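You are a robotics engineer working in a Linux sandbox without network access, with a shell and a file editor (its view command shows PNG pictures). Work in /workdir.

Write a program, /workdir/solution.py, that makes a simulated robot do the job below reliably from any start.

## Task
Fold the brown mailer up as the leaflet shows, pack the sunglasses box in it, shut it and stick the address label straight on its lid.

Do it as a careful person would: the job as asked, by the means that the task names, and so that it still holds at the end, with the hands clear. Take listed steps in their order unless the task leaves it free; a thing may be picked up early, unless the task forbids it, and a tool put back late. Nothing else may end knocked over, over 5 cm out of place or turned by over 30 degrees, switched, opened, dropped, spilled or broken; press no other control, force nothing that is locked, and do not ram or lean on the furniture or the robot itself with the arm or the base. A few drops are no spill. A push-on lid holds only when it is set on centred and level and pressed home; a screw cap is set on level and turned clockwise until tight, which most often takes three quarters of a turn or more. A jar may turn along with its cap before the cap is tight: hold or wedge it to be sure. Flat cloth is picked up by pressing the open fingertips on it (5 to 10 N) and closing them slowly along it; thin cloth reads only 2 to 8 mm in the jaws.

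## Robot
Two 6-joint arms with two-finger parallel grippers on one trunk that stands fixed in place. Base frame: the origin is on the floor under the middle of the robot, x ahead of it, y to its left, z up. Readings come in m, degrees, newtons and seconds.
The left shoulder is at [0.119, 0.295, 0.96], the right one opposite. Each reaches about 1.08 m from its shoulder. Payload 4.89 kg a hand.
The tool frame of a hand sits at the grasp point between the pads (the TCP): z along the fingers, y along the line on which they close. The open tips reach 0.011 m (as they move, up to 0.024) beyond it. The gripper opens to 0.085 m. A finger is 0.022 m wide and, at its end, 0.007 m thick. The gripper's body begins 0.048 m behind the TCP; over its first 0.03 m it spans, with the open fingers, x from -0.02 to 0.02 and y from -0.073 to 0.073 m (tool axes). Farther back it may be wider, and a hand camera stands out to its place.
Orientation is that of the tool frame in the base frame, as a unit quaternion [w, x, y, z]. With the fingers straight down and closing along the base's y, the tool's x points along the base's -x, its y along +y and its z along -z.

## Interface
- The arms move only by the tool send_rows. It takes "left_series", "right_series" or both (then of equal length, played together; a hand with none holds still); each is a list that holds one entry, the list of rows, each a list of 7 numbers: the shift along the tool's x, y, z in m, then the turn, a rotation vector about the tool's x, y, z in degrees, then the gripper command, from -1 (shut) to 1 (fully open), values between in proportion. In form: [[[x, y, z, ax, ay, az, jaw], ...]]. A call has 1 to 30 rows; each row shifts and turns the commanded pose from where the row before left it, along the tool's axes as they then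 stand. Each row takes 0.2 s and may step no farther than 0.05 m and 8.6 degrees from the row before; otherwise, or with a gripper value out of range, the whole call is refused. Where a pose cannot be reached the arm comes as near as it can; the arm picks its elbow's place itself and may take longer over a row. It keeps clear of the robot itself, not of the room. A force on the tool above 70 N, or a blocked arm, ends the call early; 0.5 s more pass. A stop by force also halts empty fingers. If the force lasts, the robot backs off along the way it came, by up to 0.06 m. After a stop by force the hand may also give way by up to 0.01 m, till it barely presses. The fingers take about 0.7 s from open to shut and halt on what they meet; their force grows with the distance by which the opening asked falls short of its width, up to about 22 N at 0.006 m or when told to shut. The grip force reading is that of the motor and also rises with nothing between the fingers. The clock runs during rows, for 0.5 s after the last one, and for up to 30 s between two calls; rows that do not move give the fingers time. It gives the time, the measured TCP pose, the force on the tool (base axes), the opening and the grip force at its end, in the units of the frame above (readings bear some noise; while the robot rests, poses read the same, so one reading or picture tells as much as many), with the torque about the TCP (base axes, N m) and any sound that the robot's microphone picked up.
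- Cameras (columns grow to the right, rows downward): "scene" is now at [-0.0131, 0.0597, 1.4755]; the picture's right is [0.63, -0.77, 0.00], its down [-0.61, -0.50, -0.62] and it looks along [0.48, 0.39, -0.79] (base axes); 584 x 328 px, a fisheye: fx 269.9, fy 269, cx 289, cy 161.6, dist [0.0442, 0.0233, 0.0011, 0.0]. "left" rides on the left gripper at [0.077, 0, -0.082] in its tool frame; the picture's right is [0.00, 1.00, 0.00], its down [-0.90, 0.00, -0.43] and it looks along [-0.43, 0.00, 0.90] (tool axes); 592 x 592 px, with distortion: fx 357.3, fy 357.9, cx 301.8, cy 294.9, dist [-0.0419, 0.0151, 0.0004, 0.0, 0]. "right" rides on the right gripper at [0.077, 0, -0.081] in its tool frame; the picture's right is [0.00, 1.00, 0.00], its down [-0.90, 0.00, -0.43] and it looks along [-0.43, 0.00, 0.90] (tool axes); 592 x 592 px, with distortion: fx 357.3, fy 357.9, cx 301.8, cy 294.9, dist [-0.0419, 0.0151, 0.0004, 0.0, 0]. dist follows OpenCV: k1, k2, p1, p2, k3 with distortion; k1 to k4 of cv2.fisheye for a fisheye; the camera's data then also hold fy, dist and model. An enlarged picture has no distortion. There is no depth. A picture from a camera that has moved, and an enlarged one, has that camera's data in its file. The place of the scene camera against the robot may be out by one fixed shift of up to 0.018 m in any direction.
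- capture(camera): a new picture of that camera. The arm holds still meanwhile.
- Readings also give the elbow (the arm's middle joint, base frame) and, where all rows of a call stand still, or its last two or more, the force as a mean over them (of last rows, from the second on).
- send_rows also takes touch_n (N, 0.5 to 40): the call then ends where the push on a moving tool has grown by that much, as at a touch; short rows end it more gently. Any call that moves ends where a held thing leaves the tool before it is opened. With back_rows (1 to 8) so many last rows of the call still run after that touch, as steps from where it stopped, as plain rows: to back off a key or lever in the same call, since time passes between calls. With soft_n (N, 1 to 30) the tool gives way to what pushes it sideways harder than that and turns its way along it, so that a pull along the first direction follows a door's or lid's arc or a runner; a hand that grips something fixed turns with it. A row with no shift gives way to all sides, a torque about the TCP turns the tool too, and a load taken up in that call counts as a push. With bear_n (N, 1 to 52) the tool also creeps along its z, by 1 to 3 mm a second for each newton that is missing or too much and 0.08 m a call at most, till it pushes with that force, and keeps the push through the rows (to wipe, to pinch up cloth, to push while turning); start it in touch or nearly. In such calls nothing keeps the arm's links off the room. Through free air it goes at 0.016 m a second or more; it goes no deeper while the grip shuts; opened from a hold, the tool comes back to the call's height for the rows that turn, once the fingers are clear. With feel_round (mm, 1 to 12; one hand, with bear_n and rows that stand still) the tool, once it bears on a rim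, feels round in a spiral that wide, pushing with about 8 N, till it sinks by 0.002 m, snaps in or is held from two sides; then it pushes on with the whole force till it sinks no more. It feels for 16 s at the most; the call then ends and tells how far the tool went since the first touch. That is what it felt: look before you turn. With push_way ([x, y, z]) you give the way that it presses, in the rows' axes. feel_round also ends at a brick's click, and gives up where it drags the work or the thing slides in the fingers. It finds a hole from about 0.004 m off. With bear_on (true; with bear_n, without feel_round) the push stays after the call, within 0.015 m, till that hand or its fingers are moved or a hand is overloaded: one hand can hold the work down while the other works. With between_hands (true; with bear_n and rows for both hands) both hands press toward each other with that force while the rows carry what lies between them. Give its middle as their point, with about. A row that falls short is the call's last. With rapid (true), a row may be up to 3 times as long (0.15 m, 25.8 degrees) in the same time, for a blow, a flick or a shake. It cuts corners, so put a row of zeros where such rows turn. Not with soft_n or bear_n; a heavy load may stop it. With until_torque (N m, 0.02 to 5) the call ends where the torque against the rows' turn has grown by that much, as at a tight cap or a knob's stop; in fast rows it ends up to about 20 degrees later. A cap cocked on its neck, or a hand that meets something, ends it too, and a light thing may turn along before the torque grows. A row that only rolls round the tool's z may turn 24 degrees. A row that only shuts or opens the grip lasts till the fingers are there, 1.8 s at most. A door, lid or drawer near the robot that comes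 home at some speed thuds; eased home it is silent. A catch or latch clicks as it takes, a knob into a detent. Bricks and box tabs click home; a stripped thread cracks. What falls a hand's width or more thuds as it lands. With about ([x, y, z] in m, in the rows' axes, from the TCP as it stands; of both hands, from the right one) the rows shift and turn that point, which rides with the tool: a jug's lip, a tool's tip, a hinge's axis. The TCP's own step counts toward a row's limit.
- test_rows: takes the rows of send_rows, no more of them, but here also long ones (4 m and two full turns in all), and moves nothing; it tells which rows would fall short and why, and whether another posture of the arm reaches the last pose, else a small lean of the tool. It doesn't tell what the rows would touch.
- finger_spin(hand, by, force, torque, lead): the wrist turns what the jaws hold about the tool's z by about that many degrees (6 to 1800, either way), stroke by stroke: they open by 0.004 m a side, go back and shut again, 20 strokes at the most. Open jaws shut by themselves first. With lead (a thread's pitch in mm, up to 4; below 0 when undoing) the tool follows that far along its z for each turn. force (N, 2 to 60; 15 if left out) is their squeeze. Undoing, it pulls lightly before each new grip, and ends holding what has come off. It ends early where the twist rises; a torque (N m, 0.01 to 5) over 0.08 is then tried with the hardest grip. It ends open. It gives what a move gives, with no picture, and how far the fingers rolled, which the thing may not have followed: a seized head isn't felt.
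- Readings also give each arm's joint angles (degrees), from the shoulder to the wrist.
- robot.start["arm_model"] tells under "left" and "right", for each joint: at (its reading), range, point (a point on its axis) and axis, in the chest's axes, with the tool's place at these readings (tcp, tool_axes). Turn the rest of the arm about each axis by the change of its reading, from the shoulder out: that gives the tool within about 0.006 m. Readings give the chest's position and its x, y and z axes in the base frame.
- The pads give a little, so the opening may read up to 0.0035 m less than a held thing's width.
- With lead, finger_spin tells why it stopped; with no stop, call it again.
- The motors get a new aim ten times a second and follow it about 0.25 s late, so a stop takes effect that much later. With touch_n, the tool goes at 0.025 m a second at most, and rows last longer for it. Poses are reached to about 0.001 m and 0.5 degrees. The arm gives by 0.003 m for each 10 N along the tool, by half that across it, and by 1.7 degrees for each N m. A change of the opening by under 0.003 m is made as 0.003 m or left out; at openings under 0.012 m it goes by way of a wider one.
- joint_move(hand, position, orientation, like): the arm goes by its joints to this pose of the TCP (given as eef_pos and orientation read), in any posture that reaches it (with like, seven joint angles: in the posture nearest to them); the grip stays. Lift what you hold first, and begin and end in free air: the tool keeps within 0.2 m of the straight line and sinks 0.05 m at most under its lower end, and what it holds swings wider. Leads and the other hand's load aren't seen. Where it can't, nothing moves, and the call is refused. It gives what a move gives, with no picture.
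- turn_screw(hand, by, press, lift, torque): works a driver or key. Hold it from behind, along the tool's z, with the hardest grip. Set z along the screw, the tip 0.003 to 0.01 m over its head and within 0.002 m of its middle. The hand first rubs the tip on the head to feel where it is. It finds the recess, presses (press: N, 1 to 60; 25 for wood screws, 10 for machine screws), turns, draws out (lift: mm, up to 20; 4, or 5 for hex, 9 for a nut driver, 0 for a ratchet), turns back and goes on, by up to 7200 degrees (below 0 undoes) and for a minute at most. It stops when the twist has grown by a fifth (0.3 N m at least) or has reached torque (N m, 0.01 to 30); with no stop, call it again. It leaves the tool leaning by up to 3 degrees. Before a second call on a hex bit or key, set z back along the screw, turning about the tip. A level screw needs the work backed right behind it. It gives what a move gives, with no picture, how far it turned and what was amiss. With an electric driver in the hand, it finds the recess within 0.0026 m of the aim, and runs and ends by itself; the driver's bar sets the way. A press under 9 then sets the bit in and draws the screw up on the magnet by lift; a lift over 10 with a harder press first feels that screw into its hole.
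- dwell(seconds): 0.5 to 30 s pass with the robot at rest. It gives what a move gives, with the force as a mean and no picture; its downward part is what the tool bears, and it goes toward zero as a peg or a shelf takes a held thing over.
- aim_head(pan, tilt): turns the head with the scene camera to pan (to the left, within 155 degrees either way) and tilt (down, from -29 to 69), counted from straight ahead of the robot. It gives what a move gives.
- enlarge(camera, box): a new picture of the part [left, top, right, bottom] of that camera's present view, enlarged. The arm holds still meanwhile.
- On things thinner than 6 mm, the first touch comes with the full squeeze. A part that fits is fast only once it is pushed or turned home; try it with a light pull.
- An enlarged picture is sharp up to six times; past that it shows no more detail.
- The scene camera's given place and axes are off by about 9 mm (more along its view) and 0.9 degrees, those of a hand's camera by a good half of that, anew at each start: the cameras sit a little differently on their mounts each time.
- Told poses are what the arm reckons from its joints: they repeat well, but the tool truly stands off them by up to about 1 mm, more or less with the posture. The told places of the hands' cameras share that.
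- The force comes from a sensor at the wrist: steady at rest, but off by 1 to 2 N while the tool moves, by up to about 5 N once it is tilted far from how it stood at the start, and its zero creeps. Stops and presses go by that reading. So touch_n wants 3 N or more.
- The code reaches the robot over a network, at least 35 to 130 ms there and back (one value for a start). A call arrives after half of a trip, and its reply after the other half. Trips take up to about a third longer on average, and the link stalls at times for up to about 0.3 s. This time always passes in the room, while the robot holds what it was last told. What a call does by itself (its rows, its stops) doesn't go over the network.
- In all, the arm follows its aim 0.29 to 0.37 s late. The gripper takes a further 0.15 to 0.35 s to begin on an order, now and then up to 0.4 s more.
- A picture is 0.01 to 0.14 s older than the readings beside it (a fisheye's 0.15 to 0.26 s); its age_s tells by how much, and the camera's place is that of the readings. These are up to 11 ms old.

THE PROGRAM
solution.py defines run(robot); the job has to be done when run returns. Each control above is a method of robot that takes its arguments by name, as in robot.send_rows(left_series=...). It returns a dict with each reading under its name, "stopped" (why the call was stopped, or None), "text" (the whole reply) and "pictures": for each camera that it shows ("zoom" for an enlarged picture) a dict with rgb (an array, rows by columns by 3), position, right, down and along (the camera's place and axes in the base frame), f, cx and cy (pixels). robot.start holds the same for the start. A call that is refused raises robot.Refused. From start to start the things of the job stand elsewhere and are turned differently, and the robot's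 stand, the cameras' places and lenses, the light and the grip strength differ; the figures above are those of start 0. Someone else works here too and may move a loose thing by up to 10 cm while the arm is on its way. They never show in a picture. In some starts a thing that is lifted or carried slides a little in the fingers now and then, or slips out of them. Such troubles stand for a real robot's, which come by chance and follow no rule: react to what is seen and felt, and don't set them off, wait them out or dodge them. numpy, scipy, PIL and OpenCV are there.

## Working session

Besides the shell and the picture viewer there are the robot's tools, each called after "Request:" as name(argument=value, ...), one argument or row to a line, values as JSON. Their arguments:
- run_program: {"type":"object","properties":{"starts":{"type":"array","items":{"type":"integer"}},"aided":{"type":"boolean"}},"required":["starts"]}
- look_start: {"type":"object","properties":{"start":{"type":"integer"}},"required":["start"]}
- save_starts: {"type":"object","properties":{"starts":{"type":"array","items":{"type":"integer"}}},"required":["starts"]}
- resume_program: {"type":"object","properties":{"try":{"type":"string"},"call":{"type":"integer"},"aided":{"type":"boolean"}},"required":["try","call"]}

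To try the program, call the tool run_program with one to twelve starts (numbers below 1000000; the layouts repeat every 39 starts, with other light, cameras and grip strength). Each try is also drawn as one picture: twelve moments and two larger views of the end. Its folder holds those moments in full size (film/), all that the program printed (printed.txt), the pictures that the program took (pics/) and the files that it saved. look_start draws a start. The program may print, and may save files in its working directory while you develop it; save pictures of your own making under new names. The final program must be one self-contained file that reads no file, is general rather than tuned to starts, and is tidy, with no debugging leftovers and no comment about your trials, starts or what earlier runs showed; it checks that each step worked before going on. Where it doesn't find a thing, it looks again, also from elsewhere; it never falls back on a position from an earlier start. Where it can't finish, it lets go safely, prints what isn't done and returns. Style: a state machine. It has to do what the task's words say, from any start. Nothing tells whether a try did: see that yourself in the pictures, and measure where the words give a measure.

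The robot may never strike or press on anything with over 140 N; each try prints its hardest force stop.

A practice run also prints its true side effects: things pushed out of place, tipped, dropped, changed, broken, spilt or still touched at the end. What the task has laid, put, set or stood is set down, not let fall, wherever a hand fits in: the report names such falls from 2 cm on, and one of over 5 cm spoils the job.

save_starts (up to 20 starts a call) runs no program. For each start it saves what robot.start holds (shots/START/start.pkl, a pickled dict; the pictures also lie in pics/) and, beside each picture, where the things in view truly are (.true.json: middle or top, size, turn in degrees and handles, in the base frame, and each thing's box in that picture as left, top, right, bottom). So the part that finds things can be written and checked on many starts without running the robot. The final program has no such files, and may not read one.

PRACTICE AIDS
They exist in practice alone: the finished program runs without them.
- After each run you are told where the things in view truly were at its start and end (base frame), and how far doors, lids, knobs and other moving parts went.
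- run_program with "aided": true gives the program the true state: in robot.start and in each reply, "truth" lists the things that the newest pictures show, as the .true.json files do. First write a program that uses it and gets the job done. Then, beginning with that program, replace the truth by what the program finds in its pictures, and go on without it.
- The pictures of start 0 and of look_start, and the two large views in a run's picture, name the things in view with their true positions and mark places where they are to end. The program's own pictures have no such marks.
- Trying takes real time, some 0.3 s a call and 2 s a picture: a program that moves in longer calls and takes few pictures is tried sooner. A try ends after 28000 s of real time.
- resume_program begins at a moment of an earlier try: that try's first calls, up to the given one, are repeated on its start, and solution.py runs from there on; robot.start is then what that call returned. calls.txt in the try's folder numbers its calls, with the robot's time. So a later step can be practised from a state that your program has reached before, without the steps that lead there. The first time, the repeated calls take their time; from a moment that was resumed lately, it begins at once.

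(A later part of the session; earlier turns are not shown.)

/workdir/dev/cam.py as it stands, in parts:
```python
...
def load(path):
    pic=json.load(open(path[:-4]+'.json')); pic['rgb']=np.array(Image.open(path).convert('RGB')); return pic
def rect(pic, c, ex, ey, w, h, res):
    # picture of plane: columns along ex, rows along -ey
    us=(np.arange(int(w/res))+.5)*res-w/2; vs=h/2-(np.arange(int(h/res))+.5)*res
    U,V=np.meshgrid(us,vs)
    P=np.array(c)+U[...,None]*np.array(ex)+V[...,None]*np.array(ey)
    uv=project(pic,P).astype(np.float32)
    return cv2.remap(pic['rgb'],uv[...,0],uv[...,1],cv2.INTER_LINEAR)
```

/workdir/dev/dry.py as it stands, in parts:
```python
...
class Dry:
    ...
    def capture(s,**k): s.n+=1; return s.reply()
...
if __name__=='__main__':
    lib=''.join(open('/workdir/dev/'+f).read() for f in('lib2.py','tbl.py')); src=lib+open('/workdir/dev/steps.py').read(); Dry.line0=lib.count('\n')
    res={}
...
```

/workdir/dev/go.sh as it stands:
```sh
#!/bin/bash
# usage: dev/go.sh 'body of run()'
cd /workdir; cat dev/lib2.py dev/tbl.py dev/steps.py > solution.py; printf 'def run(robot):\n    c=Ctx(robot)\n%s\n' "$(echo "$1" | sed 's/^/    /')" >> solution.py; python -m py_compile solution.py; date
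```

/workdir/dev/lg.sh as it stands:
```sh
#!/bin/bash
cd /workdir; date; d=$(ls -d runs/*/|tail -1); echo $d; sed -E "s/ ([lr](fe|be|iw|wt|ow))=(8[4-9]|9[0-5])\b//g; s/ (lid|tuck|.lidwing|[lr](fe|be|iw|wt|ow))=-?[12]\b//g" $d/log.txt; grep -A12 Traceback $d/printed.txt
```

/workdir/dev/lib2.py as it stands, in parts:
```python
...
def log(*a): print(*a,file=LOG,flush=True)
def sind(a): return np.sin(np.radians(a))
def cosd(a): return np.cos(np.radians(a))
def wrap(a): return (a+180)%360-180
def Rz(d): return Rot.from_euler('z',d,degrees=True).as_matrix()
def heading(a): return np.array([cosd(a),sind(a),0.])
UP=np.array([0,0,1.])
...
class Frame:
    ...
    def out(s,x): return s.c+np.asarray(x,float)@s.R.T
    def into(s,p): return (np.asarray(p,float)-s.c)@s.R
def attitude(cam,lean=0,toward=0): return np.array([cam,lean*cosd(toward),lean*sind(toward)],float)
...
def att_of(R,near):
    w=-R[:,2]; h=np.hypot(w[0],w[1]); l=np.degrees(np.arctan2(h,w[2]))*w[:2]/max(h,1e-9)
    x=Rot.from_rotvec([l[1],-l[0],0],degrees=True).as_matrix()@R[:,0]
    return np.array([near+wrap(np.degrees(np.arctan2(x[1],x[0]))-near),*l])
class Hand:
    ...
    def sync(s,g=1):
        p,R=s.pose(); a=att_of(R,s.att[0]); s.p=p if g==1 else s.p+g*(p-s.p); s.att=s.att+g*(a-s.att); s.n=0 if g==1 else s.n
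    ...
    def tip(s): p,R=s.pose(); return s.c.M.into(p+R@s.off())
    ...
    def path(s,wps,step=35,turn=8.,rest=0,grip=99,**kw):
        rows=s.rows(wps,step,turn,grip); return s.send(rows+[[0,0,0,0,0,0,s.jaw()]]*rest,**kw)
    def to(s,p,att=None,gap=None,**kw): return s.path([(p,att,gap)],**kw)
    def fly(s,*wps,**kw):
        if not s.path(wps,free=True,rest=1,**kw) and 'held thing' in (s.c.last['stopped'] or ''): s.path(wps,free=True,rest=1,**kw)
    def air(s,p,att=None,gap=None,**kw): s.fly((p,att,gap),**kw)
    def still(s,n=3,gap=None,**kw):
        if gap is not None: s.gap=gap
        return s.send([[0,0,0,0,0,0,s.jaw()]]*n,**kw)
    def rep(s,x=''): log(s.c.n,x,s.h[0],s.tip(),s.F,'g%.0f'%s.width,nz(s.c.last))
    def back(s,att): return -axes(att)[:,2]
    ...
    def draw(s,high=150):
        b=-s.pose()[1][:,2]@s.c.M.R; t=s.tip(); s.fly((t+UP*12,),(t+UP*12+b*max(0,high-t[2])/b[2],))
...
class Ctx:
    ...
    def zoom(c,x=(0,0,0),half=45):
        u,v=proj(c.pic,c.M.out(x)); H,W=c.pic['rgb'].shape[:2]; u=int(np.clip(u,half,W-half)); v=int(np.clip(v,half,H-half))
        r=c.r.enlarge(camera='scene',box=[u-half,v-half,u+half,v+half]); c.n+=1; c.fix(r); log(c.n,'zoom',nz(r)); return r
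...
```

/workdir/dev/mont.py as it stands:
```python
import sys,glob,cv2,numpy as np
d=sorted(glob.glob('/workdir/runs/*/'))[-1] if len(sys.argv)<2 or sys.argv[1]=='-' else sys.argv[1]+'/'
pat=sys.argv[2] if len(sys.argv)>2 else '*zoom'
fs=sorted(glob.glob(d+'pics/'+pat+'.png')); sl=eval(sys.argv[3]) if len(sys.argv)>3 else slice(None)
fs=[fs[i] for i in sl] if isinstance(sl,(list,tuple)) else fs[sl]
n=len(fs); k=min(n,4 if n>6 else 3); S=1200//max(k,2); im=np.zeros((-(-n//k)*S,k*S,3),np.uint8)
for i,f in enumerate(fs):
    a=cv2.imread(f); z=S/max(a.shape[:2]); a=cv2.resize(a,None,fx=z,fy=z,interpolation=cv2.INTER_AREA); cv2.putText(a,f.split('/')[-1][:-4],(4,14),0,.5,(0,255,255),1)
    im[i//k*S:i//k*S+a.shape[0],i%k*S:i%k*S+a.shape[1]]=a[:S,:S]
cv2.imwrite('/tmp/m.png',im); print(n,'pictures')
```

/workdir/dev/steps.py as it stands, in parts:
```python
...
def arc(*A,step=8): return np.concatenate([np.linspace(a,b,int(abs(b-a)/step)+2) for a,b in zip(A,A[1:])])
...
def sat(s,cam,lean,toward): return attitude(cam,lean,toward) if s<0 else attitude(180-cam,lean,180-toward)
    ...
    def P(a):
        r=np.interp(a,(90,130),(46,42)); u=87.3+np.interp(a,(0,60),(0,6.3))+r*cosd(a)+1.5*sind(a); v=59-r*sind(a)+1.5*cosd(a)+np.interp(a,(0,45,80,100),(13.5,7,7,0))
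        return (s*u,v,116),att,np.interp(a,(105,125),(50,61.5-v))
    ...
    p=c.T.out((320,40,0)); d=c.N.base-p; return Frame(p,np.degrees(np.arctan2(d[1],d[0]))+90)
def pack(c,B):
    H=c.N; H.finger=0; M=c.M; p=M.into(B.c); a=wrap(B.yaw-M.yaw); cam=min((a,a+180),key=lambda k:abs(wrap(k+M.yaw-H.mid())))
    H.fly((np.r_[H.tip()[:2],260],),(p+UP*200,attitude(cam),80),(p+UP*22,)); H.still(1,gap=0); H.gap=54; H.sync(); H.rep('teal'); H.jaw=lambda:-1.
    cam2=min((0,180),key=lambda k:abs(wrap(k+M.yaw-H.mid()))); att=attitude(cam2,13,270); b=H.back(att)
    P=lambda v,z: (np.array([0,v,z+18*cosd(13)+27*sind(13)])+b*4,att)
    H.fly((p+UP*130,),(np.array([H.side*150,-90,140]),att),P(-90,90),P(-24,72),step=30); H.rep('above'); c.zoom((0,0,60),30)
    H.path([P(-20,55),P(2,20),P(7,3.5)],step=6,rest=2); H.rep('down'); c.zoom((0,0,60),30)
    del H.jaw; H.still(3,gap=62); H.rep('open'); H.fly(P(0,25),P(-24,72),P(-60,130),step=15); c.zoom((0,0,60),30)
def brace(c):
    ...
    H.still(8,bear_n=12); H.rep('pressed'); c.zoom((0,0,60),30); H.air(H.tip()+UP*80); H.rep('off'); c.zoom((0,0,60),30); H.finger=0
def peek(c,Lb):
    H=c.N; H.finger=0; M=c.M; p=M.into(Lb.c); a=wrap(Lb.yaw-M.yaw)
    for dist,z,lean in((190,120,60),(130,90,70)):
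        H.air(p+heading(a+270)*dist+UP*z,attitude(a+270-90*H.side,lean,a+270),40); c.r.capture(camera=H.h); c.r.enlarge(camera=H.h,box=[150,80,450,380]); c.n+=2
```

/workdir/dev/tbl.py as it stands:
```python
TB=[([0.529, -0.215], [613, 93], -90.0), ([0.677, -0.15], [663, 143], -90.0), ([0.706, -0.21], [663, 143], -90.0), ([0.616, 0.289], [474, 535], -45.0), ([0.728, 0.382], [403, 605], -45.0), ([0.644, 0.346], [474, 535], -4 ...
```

```bash
cd /workdir && python - <<'E'
s=open('dev/steps.py').read()
s=s.replace("def pack(c,B):","""def fetch(c,B):
    H=c.N; H.finger=0; M=c.M; o=c.T.yaw-M.yaw; att=attitude(o+300,33,o+205); p=M.into(B.c)+UP*36; d=M.into(c.T.out((530,-80,36)))-p; b=H.back(att)
    H.fly((np.r_[H.tip()[:2],280],),(p+b*200,att,0),(p+b*25,)); H.to(p-UP*8,step=4,touch_n=4)
    H.still(4,bear_n=9,push_way=-UP); H.to(H.tip()+d*1.1,step=8,bear_n=9,push_way=-UP); H.rep('fetched'); H.draw(200)
def pack(c,B):""")
s=s.replace("H.fly((p+UP*130,),(np.array([H.side*150,-90,140]),att),P(-90,90)","H.fly((p+UP*300,),(np.array([0,-130,300]),att),P(-110,110)")
s=s.replace("H.fly(P(0,25),P(-24,72),P(-60,130),step=15)","H.fly(P(0,22),P(-18,42),P(-40,65),P(-90,130),step=15)")
a=s.index('def peek')
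s=s[:a]+'''def peek(c,Lb):
    H=c.N; H.finger=0; M=c.M; p=M.into(Lb.c); o=c.T.yaw-M.yaw
    H.air(np.r_[H.tip()[:2],250])
    for az,dist,z,lean in((235,130,150,50),(228,130,100,66)):
        H.air(p+heading(o+az)*dist+UP*z,attitude(o+az+90*H.side,lean,o+az),60); c.r.capture(camera=H.h); c.n+=1
'''
open('dev/steps.py','w').write(s)
E
python dev/dry.py "
s=c.N.side; c.M=station(c,s); d.place(c.M); d.set(bw=90,fw=90,tuck=50,lwing=94,rwing=94,**{o+k:90 for o in 'lr' for k in('ow','wt','iw','fe','be')}); grab(c,s); carry(c,station3(c),way=-s); letgo(c); grab(c,-s); d.set(skip='lwing rwing'); wing(c,-s); c.Fa.park(); letgo(c); d.set()
fetch(c,Frame(c.T.out((618,-5,0)),0)); pack(c,Frame(c.T.out((530,-80,0)),c.T.yaw+70)); brace(c); d.set(skip='lid tuck lwing rwing'); close(c); c.Fa.draw(); c.Fa.park(); peek(c,Frame(c.T.out((610,158,0)),c.T.yaw+17))" 2 | grep -v "^grab\|^letgo"; grep -n "^def" dev/steps.py | tail -7 | cut -c1-30
```

```text
calls 64 time 154
carry:67r pad/fw -2(2); link/lwing -1(2)
wing:117l link/lid -1(2); pad/lid 1(2)
wing:118l pad/lid 1(2); link/lid -1(2)
fetch:124r label 1(2); teal -12(2)
fetch:125r label 1(2); teal -12(2)
pack:128r teal -18(2)
pack:131r teal 3(2); link/tuck 7(2)
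pack:132r arm/card 8(2); wrist/tuck 6(2); cam/lwing 6(2)
pack:133r cam/lwing 6(2); link/lid -2(2); wrist/tuck 6(2); arm/card 8(2); link/fw -1(2); pad/fw 1(2); link/tuck 7(2)
brace:136l pad/low -2(2); pad/lwt -4(2); back/low 1(2)
close:152r pad/fw -2(2)
peek:159r label -15(2); self 24(2)
120:def station3(c):
122:def fetch(c,B):
126:def pack(c,B):
134:def brace(c):
137:def corner(phi,theta,d1,d2
140:def close(c,top=116):
155:def peek(c,Lb):
```

```bash
cd /workdir && dev/go.sh "c.T=Frame((613,93),-90); s=1; c.N.gap=0; c.grip=np.array([-48,-59,29.]),sat(s,0,14,0)
c.Fa.fly(((s*200,30,150),)); c.Fa.park(); c.N.air(c.N.tip()+UP*.5)
carry(c,station3(c),way=-1); letgo(c); c.zoom(); s=-1; grab(c,s); hold(c,s); c.fix(); wing(c,s,(160,)); c.Fa.park(); letgo(c); c.N.park(); c.zoom(); log('WINGS',c.n)
fetch(c,Frame((608,-525),-19)); c.N.park(); r=c.zoom(c.M.into(c.T.out((530,-80,20)))); B=thing(r,'sunglasses box'); log(c.T.into(B.c),B.yaw)
pack(c,B); log([t for t in c.last['truth'] if t['name']=='sunglasses box']); log('PACKED',c.n)
brace(c); c.fix(); close(c); c.Fa.draw(); c.Fa.park(); c.zoom((0,0,50),30); log('SHUT',c.n); peek(c,Frame((771,-518),-73))"
```

```text
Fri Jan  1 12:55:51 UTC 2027
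```

Request:
resume_program(
  try="031_start2",
  call=206,
  aided=true,
)

```text
start 2: the program ran to its end; ended at 729 s after 70 calls; force stops 0; side effects: po goods broken; picture: runs/032_start2/film.png
truly, at the start (base frame, m): brown mailer middle [0.529, -0.215, 0.741], turned -86.0 degrees; sunglasses box middle [0.608, -0.525, 0.758], turned -19.0 degrees; brown mailer inside top [0.533, -0.215, 0.743], turned -86.0 degrees; address label middle [0.771, -0.518, 0.815], turned -73.0 degrees; brown mailer right front ear middle [0.448, -0.341, 0.741], turned to -0.0 degrees (shut 90.0, open 0.0); brown mailer right inner wall middle [0.542, -0.414, 0.741], turned to 0.0 degrees (shut 90.0, open 0.0); brown mailer right wall top middle [0.539, -0.38, 0.741], turned to 0.0 degrees (shut 90.0, open 0.0); brown mailer right outer wall middle [0.537, -0.345, 0.741], turned to -0.0 degrees (shut 90.0, open 0.0); brown mailer left wall top middle [0.519, -0.05, 0.741], turned to 0.0 degrees (shut 90.0, open 0.0); brown mailer left inner wall middle [0.517, -0.016, 0.741], turned to 0.0 degrees (shut 90.0, open 0.0); brown mailer left outer wall middle [0.521, -0.085, 0.741], turned to -0.0 degrees (shut 90.0, open 0.0); brown mailer left back ear middle [0.611, -0.089, 0.741], turned to 0.0 degrees (shut 90.0, open 0.0); ear grip middle [0.613, 0.093, 0.764], turned -90.0 degrees; brow pad middle [0.543, 0.093, 0.754], turned -90.0 degrees; brown mailer left front ear middle [0.433, -0.1, 0.741], turned to -0.0 degrees (shut 90.0, open 0.0); side shield middle [0.686, 0.093, 0.772], turned -90.0 degrees
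truly, at the end (base frame, m): brown mailer middle [0.65, -0.234, 0.741], turned -72.0 degrees; address label middle [0.771, -0.518, 0.815], turned -73.0 degrees; brown mailer right wall top middle [0.679, -0.324, 0.805], turned to 84.6 degrees (shut 90.0, open 0.0); brown mailer right front ear middle [0.648, -0.334, 0.772], turned to 89.5 degrees (shut 90.0, open 0.0); brown mailer right outer wall middle [0.68, -0.327, 0.773], turned to 89.6 degrees (shut 90.0, open 0.0); brown mailer right inner wall middle [0.678, -0.321, 0.774], turned to 94.7 degrees (shut 90.0, open 0.0); brown mailer right lid wing middle [0.677, -0.316, 0.779], turned to 89.8 degrees (shut 90.0, open 0.0); label feeder middle [0.802, -0.508, 0.777], turned -73.0 degrees; brown mailer lid middle [0.65, -0.233, 0.802], turned to 91.1 degrees (shut 90.0, open 0.0); brown mailer front wall middle [0.593, -0.252, 0.773], turned to 89.2 degrees (shut 90.0, open 0.0); brown mailer tuck flap middle [0.596, -0.251, 0.772], turned to 88.5 degrees (shut 90.0, open 0.0); brown mailer back wall middle [0.706, -0.216, 0.773], turned to 91.2 degrees (shut 90.0, open 0.0); brown mailer left lid wing middle [0.624, -0.151, 0.779], turned to 92.2 degrees (shut 90.0, open 0.0); brown mailer left wall top middle [0.621, -0.143, 0.804], turned to 92.6 degrees (shut 90.0, open 0.0); brown mailer left inner wall middle [0.622, -0.147, 0.773], turned to 86.8 degrees (shut 90.0, open 0.0); brown mailer left front ear middle [0.589, -0.153, 0.772], turned to 89.5 degrees (shut 90.0, open 0.0)
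truly, parts that move: brown mailer right front ear turns from 90 (shut) to 0 (open) degrees: -0 at the start, -0 to 89.5 on the way, 89.5 at the end; brown mailer right inner wall turns from 90 (shut) to 0 (open) degrees: 0 at the start, 0 to 94.8 on the way, 94.7 at the end; brown mailer right wall top turns from 90 (shut) to 0 (open) degrees: 0 at the start, 0 to 84.6 on the way, 84.6 at the end; brown mailer right outer wall turns from 90 (shut) to 0 (open) degrees: -0 at the start, -0 to 89.6 on the way, 89.6 at the end; brown mailer left wall top turns from 90 (shut) to 0 (open) degrees: 0 at the start, 0 to 92.8 on the way, 92.6 at the end; brown mailer left inner wall turns from 90 (shut) to 0 (open) degrees: 0 at the start, 0 to 86.8 on the way, 86.8 at the end; brown mailer left outer wall turns from 90 (shut) to 0 (open) degrees: -0 at the start, -0 to 90.4 on the way, 89.6 at the end; brown mailer left back ear turns from 90 (shut) to 0 (open) degrees: 0 at the start, 0 to 0 on the way, 0 at the end
```

```bash
cd /workdir && dev/lg.sh && python dev/mont.py - '*' 'slice(-12,None)'
```

```text
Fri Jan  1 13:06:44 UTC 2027
runs/032_start2/
  moved [-0.6 -1.9] -0.02819048759752718
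10 zoom bw=90 fw=90 llidwing=10 rlidwing=94 tuck=50
13 held r [ 46.5 -59.8  23.1] [-0.7 -0.3  0.8] g3 bw=90 fw=90 rlidwing=94
14 hold r [ 46.6 -59.6  23.1] [-2.2 -4.  16.3] g3 bw=90 fw=90 rlidwing=94
16 wing 90 l [-95.8  16.1 115.7] [-4.5  1.9 -1.8] g50 fw=91 llidwing=86 lid=3 rlidwing=94
17 squeezed l [-55.4  43.7 116. ] [-4.4  0.7 -0.5] g18 bw=91 fw=90 llidwing=157 tuck=50
  moved [1.6 1.6] 0.0
18 zoom bw=91 fw=90 llidwing=157 tuck=50
20 rest l [-111.4   23.6  116. ] [-1.6  0.8 -1.5] g50 bw=90 fw=90 llidwing=92 rlidwing=94
21 zoom bw=90 fw=90 llidwing=92 rlidwing=94
28 zoom rlidwing=90 tuck=50
WINGS 28
32 fetched r [ 144.8 -182.8   37.6] [ 3.3 -1.   9.4] g0 bw=90 fw=90 rlidwing=90 tuck=50
35 zoom rlidwing=90 tuck=50
[523. -85.   0.] -19.0
  ! 37 ['heard: crack']
37 teal r [ 152.4 -180.2   15.9] [0.1 0.6 3.5] g46 bw=90 fw=90 rlidwing=90
38 above r [  0.3 -24.7  97.3] [ 0.2 -0.6  0.2] g46 bw=90 fw=90 llidwing=92 rlidwing=90 tuck=50
39 zoom bw=90 fw=90 llidwing=92 rlidwing=90 tuck=50
40 down r [-0.6  5.7 31.3] [-0.2 -0.7  0.7] g46 bw=90 fw=90 llidwing=92
41 zoom bw=90 fw=90 llidwing=92
42 open r [-0.5  5.2 33.3] [ 0.7 -0.8  1.7] g62 bw=90 fw=90 llidwing=92
  moved [-0.3 -4.1] 0.0
44 zoom fw=90 llidwing=92 rlidwing=90 tuck=50
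[{'name': 'sunglasses box', 'centre': [0.658, -0.228, 0.761], 'size': [0.155, 0.054, 0.036], 'yaw': -73.0, 'tilt': 0, 'foot_top_z': [0.743, 0.779]}]
PACKED 44
47 brace l [-104.8    1.8   60.1] [-2.7 -0.3 14.7] g0 bw=90 fw=90 llidwing=92 rlidwing=90 tuck=50
49 behind r [ -0.9  84.2 145.4] [-1.2 -0.2 -0.3] g0 bw=90 fw=90 llidwing=92 rlidwing=90 tuck=50
50 lid 48 r [  0.2  -3.2 123.2] [-3.5  1.1  0.3] g0 bw=91 fw=90 llidwing=92 lid=45 rlidwing=90 tuck=50
  moved [-0.3 -1. ] -1.0
51 zoom bw=91 fw=90 llidwing=92 lid=45 rlidwing=90 tuck=50
53 tucked r [  0.5  -5.1 124.8] [ 1.1 -3.5  4.1] g35 bw=90 fw=90 llidwing=92 lid=47 rlidwing=90 tuck=108
  moved [1.2 0.7] 1.0
54 zoom bw=90 fw=90 llidwing=92 lid=47 rlidwing=90 tuck=108
55 entered r [ -0.1 -19.3  95.3] [ 1.2 -5.   5.5] g36 bw=90 fw=90 llidwing=92 lid=68 rlidwing=90 tuck=113
56 zoom bw=90 fw=90 llidwing=92 lid=68 rlidwing=90 tuck=113
57 released r [ -0.2 -18.7  94.2] [-0.3 -0.1  0. ] g55 bw=91 fw=88 llidwing=92 lid=69 rlidwing=90 tuck=102
58 shut r [  0.1 -24.8  65.7] [ 1.  -0.8  1.9] g55 bw=91 fw=89 llidwing=92 lid=89 rlidwing=90 tuck=91
59 pressed r [  0.2 -23.1  61.4] [ 0.8  1.7 11.3] g56 bw=91 fw=89 llidwing=92 lid=91 rlidwing=90 tuck=88
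60 zoom bw=91 fw=89 llidwing=92 lid=91 rlidwing=90 tuck=88
61 off r [  0.2 -24.2 136.7] [ 0.  -0.2  0.3] g55 bw=91 fw=89 llidwing=92 lid=91 rlidwing=90 tuck=88
62 zoom bw=91 fw=89 llidwing=92 lid=91 rlidwing=90 tuck=88
65 zoom bw=91 fw=89 llidwing=92 lid=91 rlidwing=90 tuck=88
SHUT 65
```

```bash
cd /workdir
ls runs/032_start2/pics | tail -8
```

```text
325_zoom.json
325_zoom.png
328_zoom.json
328_zoom.png
331_right.json
331_right.png
333_right.json
333_right.png
```

View /tmp/m.png

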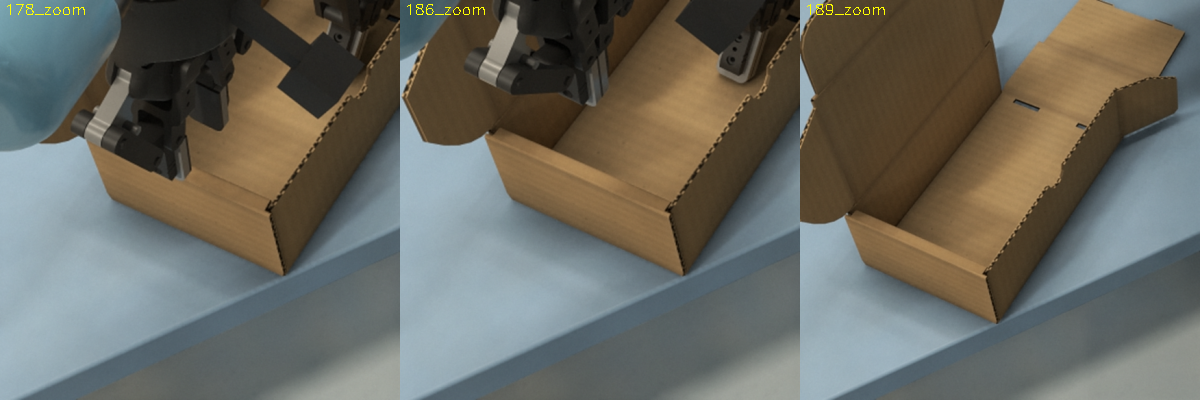

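```bash
cd /workdir && echo 'true' >> dev/lg.sh && python dev/mont.py - '*' 'slice(-12,None)'
```

```text
12 pictures
```

View /tmp/m.png

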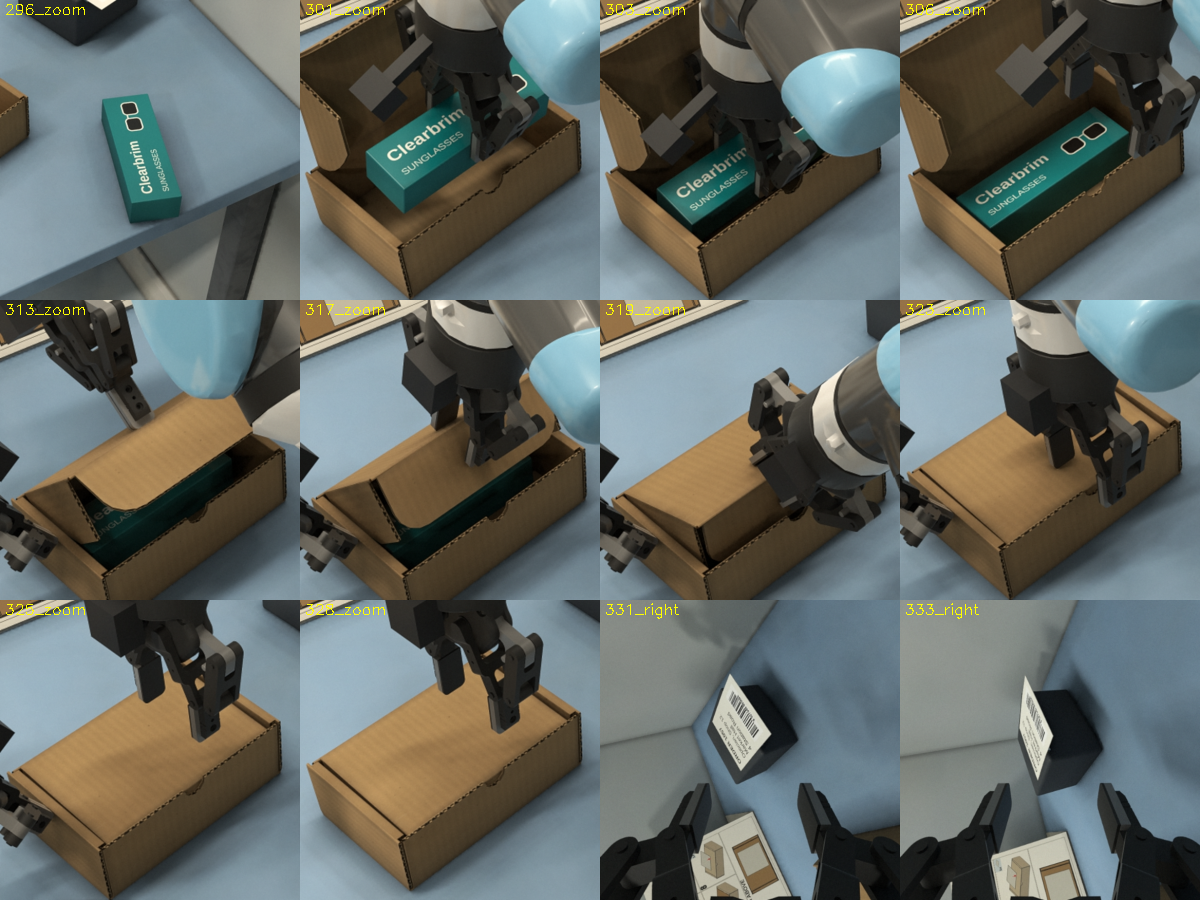

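View /workdir/runs/032_start2/pics/333_right.png

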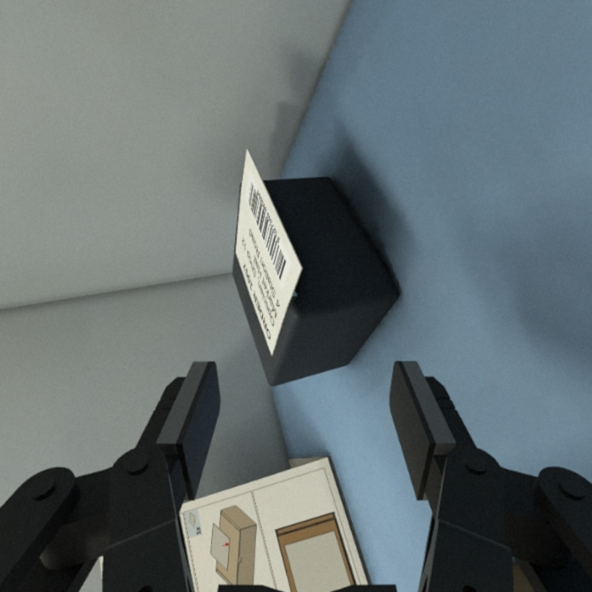

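```bash
cd /workdir && cat > /tmp/t.py <<'E'
import sys,json,glob,pickle,numpy as np,cv2; sys.path.insert(0,'/workdir/dev'); import cam
tb=pickle.load(open('/workdir/dev/tb.pkl','rb'))
seen=set()
for n in range(39):
    T={}
    for f in glob.glob(f'/workdir/shots/{n}/pics/*.true.json'):
        j=json.load(open(f)); j=j if isinstance(j,list) else j.get('things',j)
        for t in j: T[t['name']]=t
    for k in T:
        if ('label' in k or 'goal' in k) and k not in seen: seen.add(k); print(n,T[k])
    if 'address label' in T and n in tb:
        o,y=tb[n]; a=np.radians(y); d=(np.array(T['address label']['centre'][:2])-o)*1000
        print(n,'AB'[y<-60],np.round([d@[np.cos(a),np.sin(a)],d@[-np.sin(a),np.cos(a)]]),T['address label']['yaw']-y,end=' | ')
p=cam.load('runs/032_start2/pics/333_right.png'); q=cam.load('runs/032_start2/pics/331_right.png'); a=np.radians(-73); ex=np.array([np.cos(a),np.sin(a),0]); ey=np.array([-np.sin(a),np.cos(a),0])
im=[cam.rect(x,(.771,-.518,.815),ex,ey,.2,.2,.0005) for x in(q,p)]
fs=sorted(glob.glob('runs/0*/pics/*.png'))
cv2.imwrite('/tmp/m.png',np.hstack(im)[...,::-1])
E
python /tmp/t.py; ls runs | head -12; ls pics | head
```

```text
0 {'name': 'address label', 'centre': [0.967, 0.177, 0.815], 'size': [0.1, 0.1, 0.0], 'yaw': -49.0, 'tilt': 0, 'foot_top_z': [0.814, 0.816]}
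0 A [652.  96.] -4.0 | 1 A [614. 165.] 37.0 | 2 B [611. 158.] 17.0 | 4 B [640.  51.] -7.0 | 5 A [556. 173.] -29.0 | 6 A [610.  88.] 35.0 | 7 A [626.  98.] 3.0 | 8 B [592. 123.] 25.0 | 9 A [595. 170.] -17.0 | 10 B [588. 151.] 34.0 | 11 A [550. 139.] 22.0 | 12 A [607. 123.] 0.0 | 13 A [606. 151.] 5.0 | 14 A [554. 151.] -22.0 | 15 B [635. 154.] 36.0 | 16 A [536. 206.] -17.0 | 17 A [592.  57.] -25.0 | 19 B [621. 123.] 11.0 | 20 A [593. 126.] -32.0 | 21 A [600. 188.] -32.0 | 22 A [607. 123.] 0.0 | 23 B [597. 193.] -9.0 | 24 A [657. 105.] 17.0 | 25 B [603. 152.] -17.0 | 26 A [598. 176.] -17.0 | 27 A [531. 182.] 32.0 | 28 B [657. 117.] 2.0 | 29 B [627. 161.] -3.0 | 30 B [626. 131.] -19.0 | 31 B [607. 139.] -7.0 | 32 A [627. 138.] 18.0 | 33 A [530. 100.] -4.0 | 34 A [557. 122.] -25.0 | 35 A [576. 151.] 17.0 | 36 A [576. 159.] 12.0 | 37 A [546. 105.] 1.0 | 38 A [569. 176.] -11.0 | 003_start9
004_start9
005_start2
006_start8
007_start8
008_start8
009_start8
010_start8
011_start8
012_start8
013_start8
014_start8
```

View /tmp/m.png

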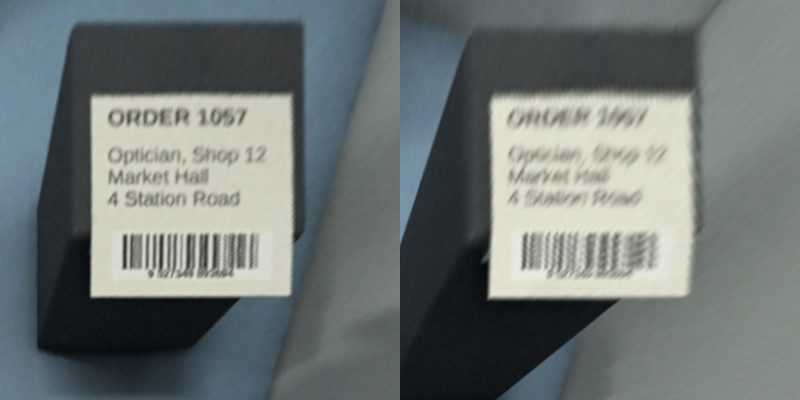

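```bash
cd /workdir
python - <<'E'
s=open('dev/steps.py').read()
s=s.replace("H.still(1,gap=0); H.gap=54; H.sync(); H.rep('teal'); H.jaw=lambda:-1.","\n    for g in (58,55,52): H.still(4,gap=g); H.rep('teal %.1f %.1f'%(H.width,c.last[H.h+'_finger_force']))")
s=s.replace("    del H.jaw; H.still(3,gap=62)","    for g in test: H.still(4,gap=g); H.rep('teal %.1f %.1f'%(H.width,c.last[H.h+'_finger_force']))\n    H.still(3,gap=62)").replace("def pack(c,B):","def pack(c,B,test=()):")
a=s.index('def peek')
s=s[:a]+'''def slant(yaw,beta,gamma):
    f=np.array([0,-cosd(beta),sind(beta)]); z=sind(gamma)*U-cosd(gamma)*f; x=cosd(gamma)*U+sind(gamma)*f
    return att_of(Rz(yaw)@np.c_[x,np.cross(z,x),z],yaw)
def lab(c):
    for t in c.last.get('truth',[]):
        if t['name']=='address label': log('   label',c.M.into(np.array(t['centre'])*1000),t['yaw']-c.M.yaw,t['tilt'],t['size'],t['foot_top_z'])
def peel(c,Lb,beta=35,gamma=45):
    H=c.N; H.finger=0; M=c.M; a=wrap(Lb.yaw-M.yaw); att=slant(a,beta,gamma); f=np.array([0,-cosd(beta),sind(beta)])
    Q=lambda *d: M.into(Lb.out(np.array([0,-20,75])+f*(6+11*sind(gamma))+d))
    H.fly((np.r_[H.tip()[:2],220],),(Q(-30,-60,80),att,46),(Q(-15,-50,-4),)); c.r.capture(camera=H.h)
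    H.air(Q(0,0,-4),step=10); c.r.capture(camera=H.h); H.path([(Q(0,0,0),att,0)],grip=8,rest=5); H.rep('label'); c.r.capture(camera=H.h); c.n+=3; c.zoom(Q(0,20,0),25); lab(c)
    for z in (15,40,110):
        H.to(Q(0,0,z),step=5,rest=2); H.rep('up'); c.r.capture(camera=H.h); c.n+=1; c.zoom(Q(0,20,z/2),25); lab(c)
    H.air((0,-25,170),slant(0,beta,gamma)); H.rep('over'); c.r.capture(camera=H.h); c.n+=1; c.zoom((0,0,120),30); lab(c)
    W=c.Fa; s=W.side; W.air((s*190,10,170),sat(s,180,55,180)+(90*s,0,0),85); c.r.capture(camera=W.h); c.n+=1
'''
open('dev/steps.py','w').write(s)
E
python dev/dry.py "
c.M=station3(c); d.place(c.M); peel(c,Frame(c.T.out((610,158,0)),c.T.yaw+17))" 2; grep -n "" dev/steps.py | tail -9 | cut -c1-60
```

```text
calls 24 time 31
peel:166r label -31(2)
peel:167r label -32(2)
peel:169r label -15(2)
163:def peel(c,Lb,beta=35,gamma=45):
164:    H=c.N; H.finger=0; M=c.M; a=wrap(Lb.yaw-M.yaw); att=
165:    Q=lambda *d: M.into(Lb.out(np.array([0,-20,75])+f*(6
166:    H.fly((np.r_[H.tip()[:2],220],),(Q(-30,-60,80),att,4
167:    H.air(Q(0,0,-4),step=10); c.r.capture(camera=H.h); H
168:    for z in (15,40,110):
169:        H.to(Q(0,0,z),step=5,rest=2); H.rep('up'); c.r.c
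170:    H.air((0,-25,170),slant(0,beta,gamma)); H.rep('over'
171:    W=c.Fa; s=W.side; W.air((s*190,10,170),sat(s,180,55,
```

```bash
cd /workdir && dev/go.sh "c.T=Frame((613,93),-90)
r=c.zoom(c.M.into(c.T.out((530,-80,20)))); B=thing(r,'sunglasses box')
pack(c,B,(49,46,43)); log([t for t in c.last['truth'] if t['name']=='sunglasses box']); log('PACKED',c.n)
brace(c); c.fix(); close(c); c.Fa.draw(); c.Fa.park(); c.zoom((0,0,50),30); log('SHUT',c.n); peel(c,Frame((771,-518),-73))"
```

```text
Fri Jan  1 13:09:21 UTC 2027
```

Request:
resume_program(
  try="032_start2",
  call=241,
  aided=true,
)

```text
start 2: the program ran to its end; ended at 764 s after 59 calls; force stops 0; side effects: po label feed tipped; po goods broken; po label is still touched; picture: runs/033_start2/film.png
truly, at the start (base frame, m): brown mailer middle [0.529, -0.215, 0.741], turned -86.0 degrees; sunglasses box middle [0.608, -0.525, 0.758], turned -19.0 degrees; brown mailer inside top [0.533, -0.215, 0.743], turned -86.0 degrees; address label middle [0.771, -0.518, 0.815], turned -73.0 degrees; brown mailer right front ear middle [0.448, -0.341, 0.741], turned to -0.0 degrees (shut 90.0, open 0.0); brown mailer right inner wall middle [0.542, -0.414, 0.741], turned to 0.0 degrees (shut 90.0, open 0.0); brown mailer right wall top middle [0.539, -0.38, 0.741], turned to 0.0 degrees (shut 90.0, open 0.0); brown mailer right outer wall middle [0.537, -0.345, 0.741], turned to -0.0 degrees (shut 90.0, open 0.0); brown mailer left wall top middle [0.519, -0.05, 0.741], turned to 0.0 degrees (shut 90.0, open 0.0); brown mailer left inner wall middle [0.517, -0.016, 0.741], turned to 0.0 degrees (shut 90.0, open 0.0); brown mailer left outer wall middle [0.521, -0.085,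 0.741], turned to -0.0 degrees (shut 90.0, open 0.0); brown mailer left back ear middle [0.611, -0.089, 0.741], turned to 0.0 degrees (shut 90.0, open 0.0); ear grip middle [0.613, 0.093, 0.764], turned -90.0 degrees; brow pad middle [0.543, 0.093, 0.754], turned -90.0 degrees; brown mailer left front ear middle [0.433, -0.1, 0.741], turned to -0.0 degrees (shut 90.0, open 0.0); side shield middle [0.686, 0.093, 0.772], turned -90.0 degrees
truly, at the end (base frame, m): brown mailer middle [0.587, -0.081, 0.741], turned -72.0 degrees; address label middle [0.648, -0.234, 0.886], turned -72.0 degrees; label feeder middle [0.649, -0.232, 0.837], turned -72.0 degrees; brown mailer right wall top middle [0.617, -0.172, 0.805], turned to 85.1 degrees (shut 90.0, open 0.0); brown mailer left wall top middle [0.558, 0.009, 0.804], turned to 92.6 degrees (shut 90.0, open 0.0); brown mailer right front ear middle [0.585, -0.182, 0.772], turned to 89.6 degrees (shut 90.0, open 0.0); brown mailer right outer wall middle [0.618, -0.175, 0.773], turned to 89.6 degrees (shut 90.0, open 0.0); brown mailer right inner wall middle [0.616, -0.168, 0.774], turned to 94.2 degrees (shut 90.0, open 0.0); brow pad middle [0.543, 0.093, 0.754], turned -90.0 degrees; ear grip middle [0.613, 0.093, 0.764], turned -90.0 degrees; brow pad middle [0.543, 0.179, 0.754], turned -90.0 degrees; brown mailer left outer wall middle [0.557, 0.012, 0.773], turned to 89.6 degrees (shut 90.0, open 0.0); brown mailer left lid wing middle [0.561, 0.001, 0.779], turned to 92.0 degrees (shut 90.0, open 0.0); brown mailer left inner wall middle [0.559, 0.005, 0.773], turned to 86.8 degrees (shut 90.0, open 0.0); brown mailer lid middle [0.587, -0.081, 0.802], turned to 91.1 degrees (shut 90.0, open 0.0); brown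 mailer front wall middle [0.531, -0.1, 0.773], turned to 89.2 degrees (shut 90.0, open 0.0)
truly, parts that move: brown mailer right front ear turns from 90 (shut) to 0 (open) degrees: -0 at the start, -0 to 89.6 on the way, 89.6 at the end; brown mailer right inner wall turns from 90 (shut) to 0 (open) degrees: 0 at the start, 0 to 94.8 on the way, 94.2 at the end; brown mailer right wall top turns from 90 (shut) to 0 (open) degrees: 0 at the start, 0 to 85.1 on the way, 85.1 at the end; brown mailer right outer wall turns from 90 (shut) to 0 (open) degrees: -0 at the start, -0 to 89.6 on the way, 89.6 at the end; brown mailer left wall top turns from 90 (shut) to 0 (open) degrees: 0 at the start, 0 to 92.8 on the way, 92.6 at the end; brown mailer left inner wall turns from 90 (shut) to 0 (open) degrees: 0 at the start, 0 to 86.8 on the way, 86.8 at the end; brown mailer left outer wall turns from 90 (shut) to 0 (open) degrees: -0 at the start, -0 to 90.4 on the way, 89.6 at the end; brown mailer left back ear turns from 90 (shut) to 0 (open) degrees: 0 at the start, 0 to 90 on the way, 90 at the end
```

```bash
cd /workdir && dev/lg.sh | sed -E 's/ (bw|fw)=(89|9[01])//g' ; python dev/mont.py - '*' 'slice(-12,None)'
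```

```text
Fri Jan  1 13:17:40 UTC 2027
runs/033_start2/
2 zoom rlidwing=90 tuck=50
4 teal 58.3 0.0 r [ 150.9 -180.6   15.1] [-0.4 -0.2 -0.1] g58 rlidwing=90
5 teal 55.7 0.0 r [ 150.9 -180.6   14.4] [-0.3 -0.   0.1] g56 rlidwing=90
6 teal 53.7 5.3 r [ 150.9 -180.6   13.9] [-0.2 -0.   0. ] g54 rlidwing=90
7 above r [  1.  -24.9  99.1] [ 0.2 -0.6  0.5] g54 llidwing=92 rlidwing=90 tuck=50
8 zoom llidwing=92 rlidwing=90 tuck=50
9 down r [ 0.5  6.  31.7] [-0.3 -1.2  3.3] g54
10 zoom
11 teal 52.8 19.3 r [ 1.   6.7 31.1] [ 0.1 -1.1  4.4] g53
12 teal 50.4 22.1 r [ 0.9  6.2 30.6] [0.  0.1 4.7] g50
  ! 13 ['heard: crack']
13 teal 48.8 24.1 r [ 0.7  7.2 29.1] [ 0.4 -0.1  0.9] g49
14 open r [ 0.8  6.5 33. ] [ 0.8 -0.1  2.1] g62
  moved [-0.3 -4.1] 0.0
16 zoom llidwing=92 rlidwing=90 tuck=50
[{'name': 'sunglasses box', 'centre': [0.659, -0.229, 0.761], 'size': [0.155, 0.054, 0.036], 'yaw': -72.0, 'tilt': 0, 'foot_top_z': [0.743, 0.779]}]
PACKED 16
19 brace l [-103.3    0.9   61. ] [-3.2 -1.3 14.6] g0 llidwing=92 rlidwing=90 tuck=50
21 behind r [  0.3  84.4 145.6] [-1.1 -0.3 -0.3] g0 llidwing=92 rlidwing=90 tuck=50
22 lid 48 r [  0.3  -2.7 123.2] [-1.5 -0.2  1.7] g0 llidwing=92 lid=45 rlidwing=90 tuck=50
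  moved [-0.3 -1. ] -1.0
23 zoom llidwing=92 lid=45 rlidwing=90 tuck=50
25 tucked r [  0.5  -5.2 124.6] [ 0.6 -4.5  5.1] g35 llidwing=92 lid=46 rlidwing=90 tuck=111
26 zoom llidwing=92 lid=46 rlidwing=90 tuck=112
27 entered r [  0.1 -19.6  95.6] [ 0.9 -4.9  5.7] g36 llidwing=92 lid=68 rlidwing=90 tuck=114
28 zoom llidwing=92 lid=68 rlidwing=90 tuck=114
29 released r [  0.4 -18.4  94.2] [ 0.  -0.2  2.3] g56 fw=88 llidwing=92 lid=68 rlidwing=90 tuck=102
30 shut r [ -0.3 -24.8  65.9] [ 0.4 -0.2  2.2] g55 llidwing=92 lid=88 rlidwing=90 tuck=91
31 pressed r [  0.  -22.7  61.2] [-0.   1.6 10.4] g56 llidwing=92 lid=91 rlidwing=90 tuck=88
32 zoom llidwing=92 lid=91 rlidwing=90 tuck=88
33 off r [ -0.2 -23.4 136.4] [ 0.4 -0.4  0.5] g55 llidwing=92 lid=91 rlidwing=90 tuck=88
34 zoom llidwing=92 lid=91 rlidwing=90 tuck=88
37 zoom llidwing=92 lid=91 rlidwing=90 tuck=88
SHUT 37
40 label r [307.7   6.   84.2] [-1.2  1.5  4.7] g0 lid=91 rlidwing=90 tuck=88
44 zoom lid=91 rlidwing=90 tuck=88
   label [308.4  37.5  84. ] 0.0 0 [0.1, 0.1, 0.0] [0.814, 0.835]
45 up r [308.1   4.9  91.3] [ -1.6   0.3 -11.8] g1 lid=91 rlidwing=90 tuck=88
47 zoom lid=91 rlidwing=90 tuck=88
   label [308.1  36.5  90. ] 0.0 4 [0.1, 0.1, 0.0] [0.817, 0.842]
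48 up r [307.8   5.5 117.1] [ -2.7   0.2 -13.7] g1 lid=91 rlidwing=90 tuck=88
50 zoom lid=91 rlidwing=90 tuck=88
   label [307.8  35.5 106. ] 1.0 20 [0.1, 0.1, 0.0] [0.825, 0.868]
51 up r [308.2   4.9 191.7] [ -0.7  -2.5 -21. ] g1 lid=91 rlidwing=90 tuck=88
53 zoom lid=91 rlidwing=90 tuck=88
   label [307.3  30.5 169. ] 0.0 40 [0.1, 0.1, 0.0] [0.876, 0.943]
54 over r [  0.8 -24.  169.1] [ -0.8  -2.7 -19.7] g2 llidwing=92 lid=91 rlidwing=89 tuck=88
  moved [-163.9  -12.6] 1.0
56 zoom llidwing=92 lid=91 rlidwing=89 tuck=88
   label [164.4  10.7 146. ] 0.0 41 [0.1, 0.1, 0.0] [0.853, 0.92]
12 pictures
```

View /tmp/m.png

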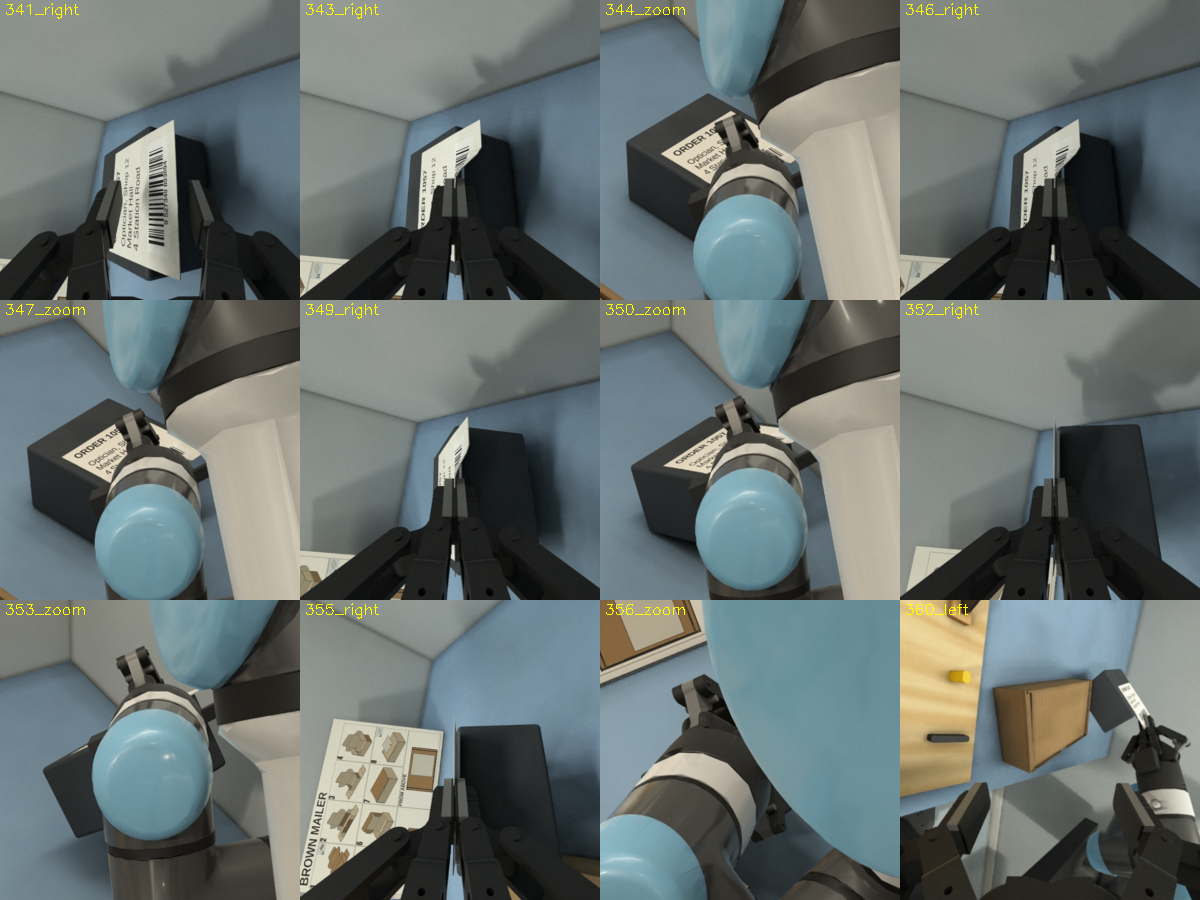

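```bash
cd /workdir
cat >> dev/steps.py <<'E'
def peel2(c,Lb,gamma=45,top=100):
    H=c.N; H.finger=0; H.gap=0; M=c.M; a=wrap(Lb.yaw-M.yaw); r0=6+11*sind(gamma)
    P=lambda b,d=0: (M.into(Lb.out(np.array([0,-20+d,75])+np.array([0,-cosd(b),sind(b)])*(r0+d))),slant(a,b,gamma))
    for b0,b1 in((35,55),(55,75),(75,top)):
        H.path([P(b) for b in arc(b0,b1,step=5)],turn=5,rest=3); H.rep('beta %d'%b1); c.r.capture(camera=H.h); c.n+=1; lab(c)
        if np.linalg.norm(H.F)>14: return
    for d in range(6,90,10):
        H.path([P(top,d)],step=3,rest=3); H.rep('peel %d'%d); lab(c)
        if d%20==6: c.r.capture(camera=H.h); c.n+=1
        if np.linalg.norm(H.F)>15: return
    H.air((0,45,200),slant(0,90,gamma)); H.rep('over'); c.r.capture(camera=H.h); c.n+=1; c.zoom((0,40,140),30); lab(c)
    W=c.Fa; s=W.side; W.air((s*210,45,130),sat(s,180,60,180)+(90*s,0,0),85); c.r.capture(camera=W.h); c.n+=1
E
python dev/dry.py "
c.M=station3(c); d.place(c.M); L=Frame(c.T.out((610,158,0)),c.T.yaw+17); c.N.air(c.M.into(L.out((0,-31,83))),slant(0,35,45)); peel2(c,L)" 2;  dev/go.sh "c.T=Frame((613,93),-90); c.M=Frame((650,-234),-72); peel2(c,Frame((771,-518),-73))"
```

```text
calls 29 time 47
<module>:-122r label -38(2); teal -4(2)
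peel2:176r label -20(2)
peel2:179r label 3(2)
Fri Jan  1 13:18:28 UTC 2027
```

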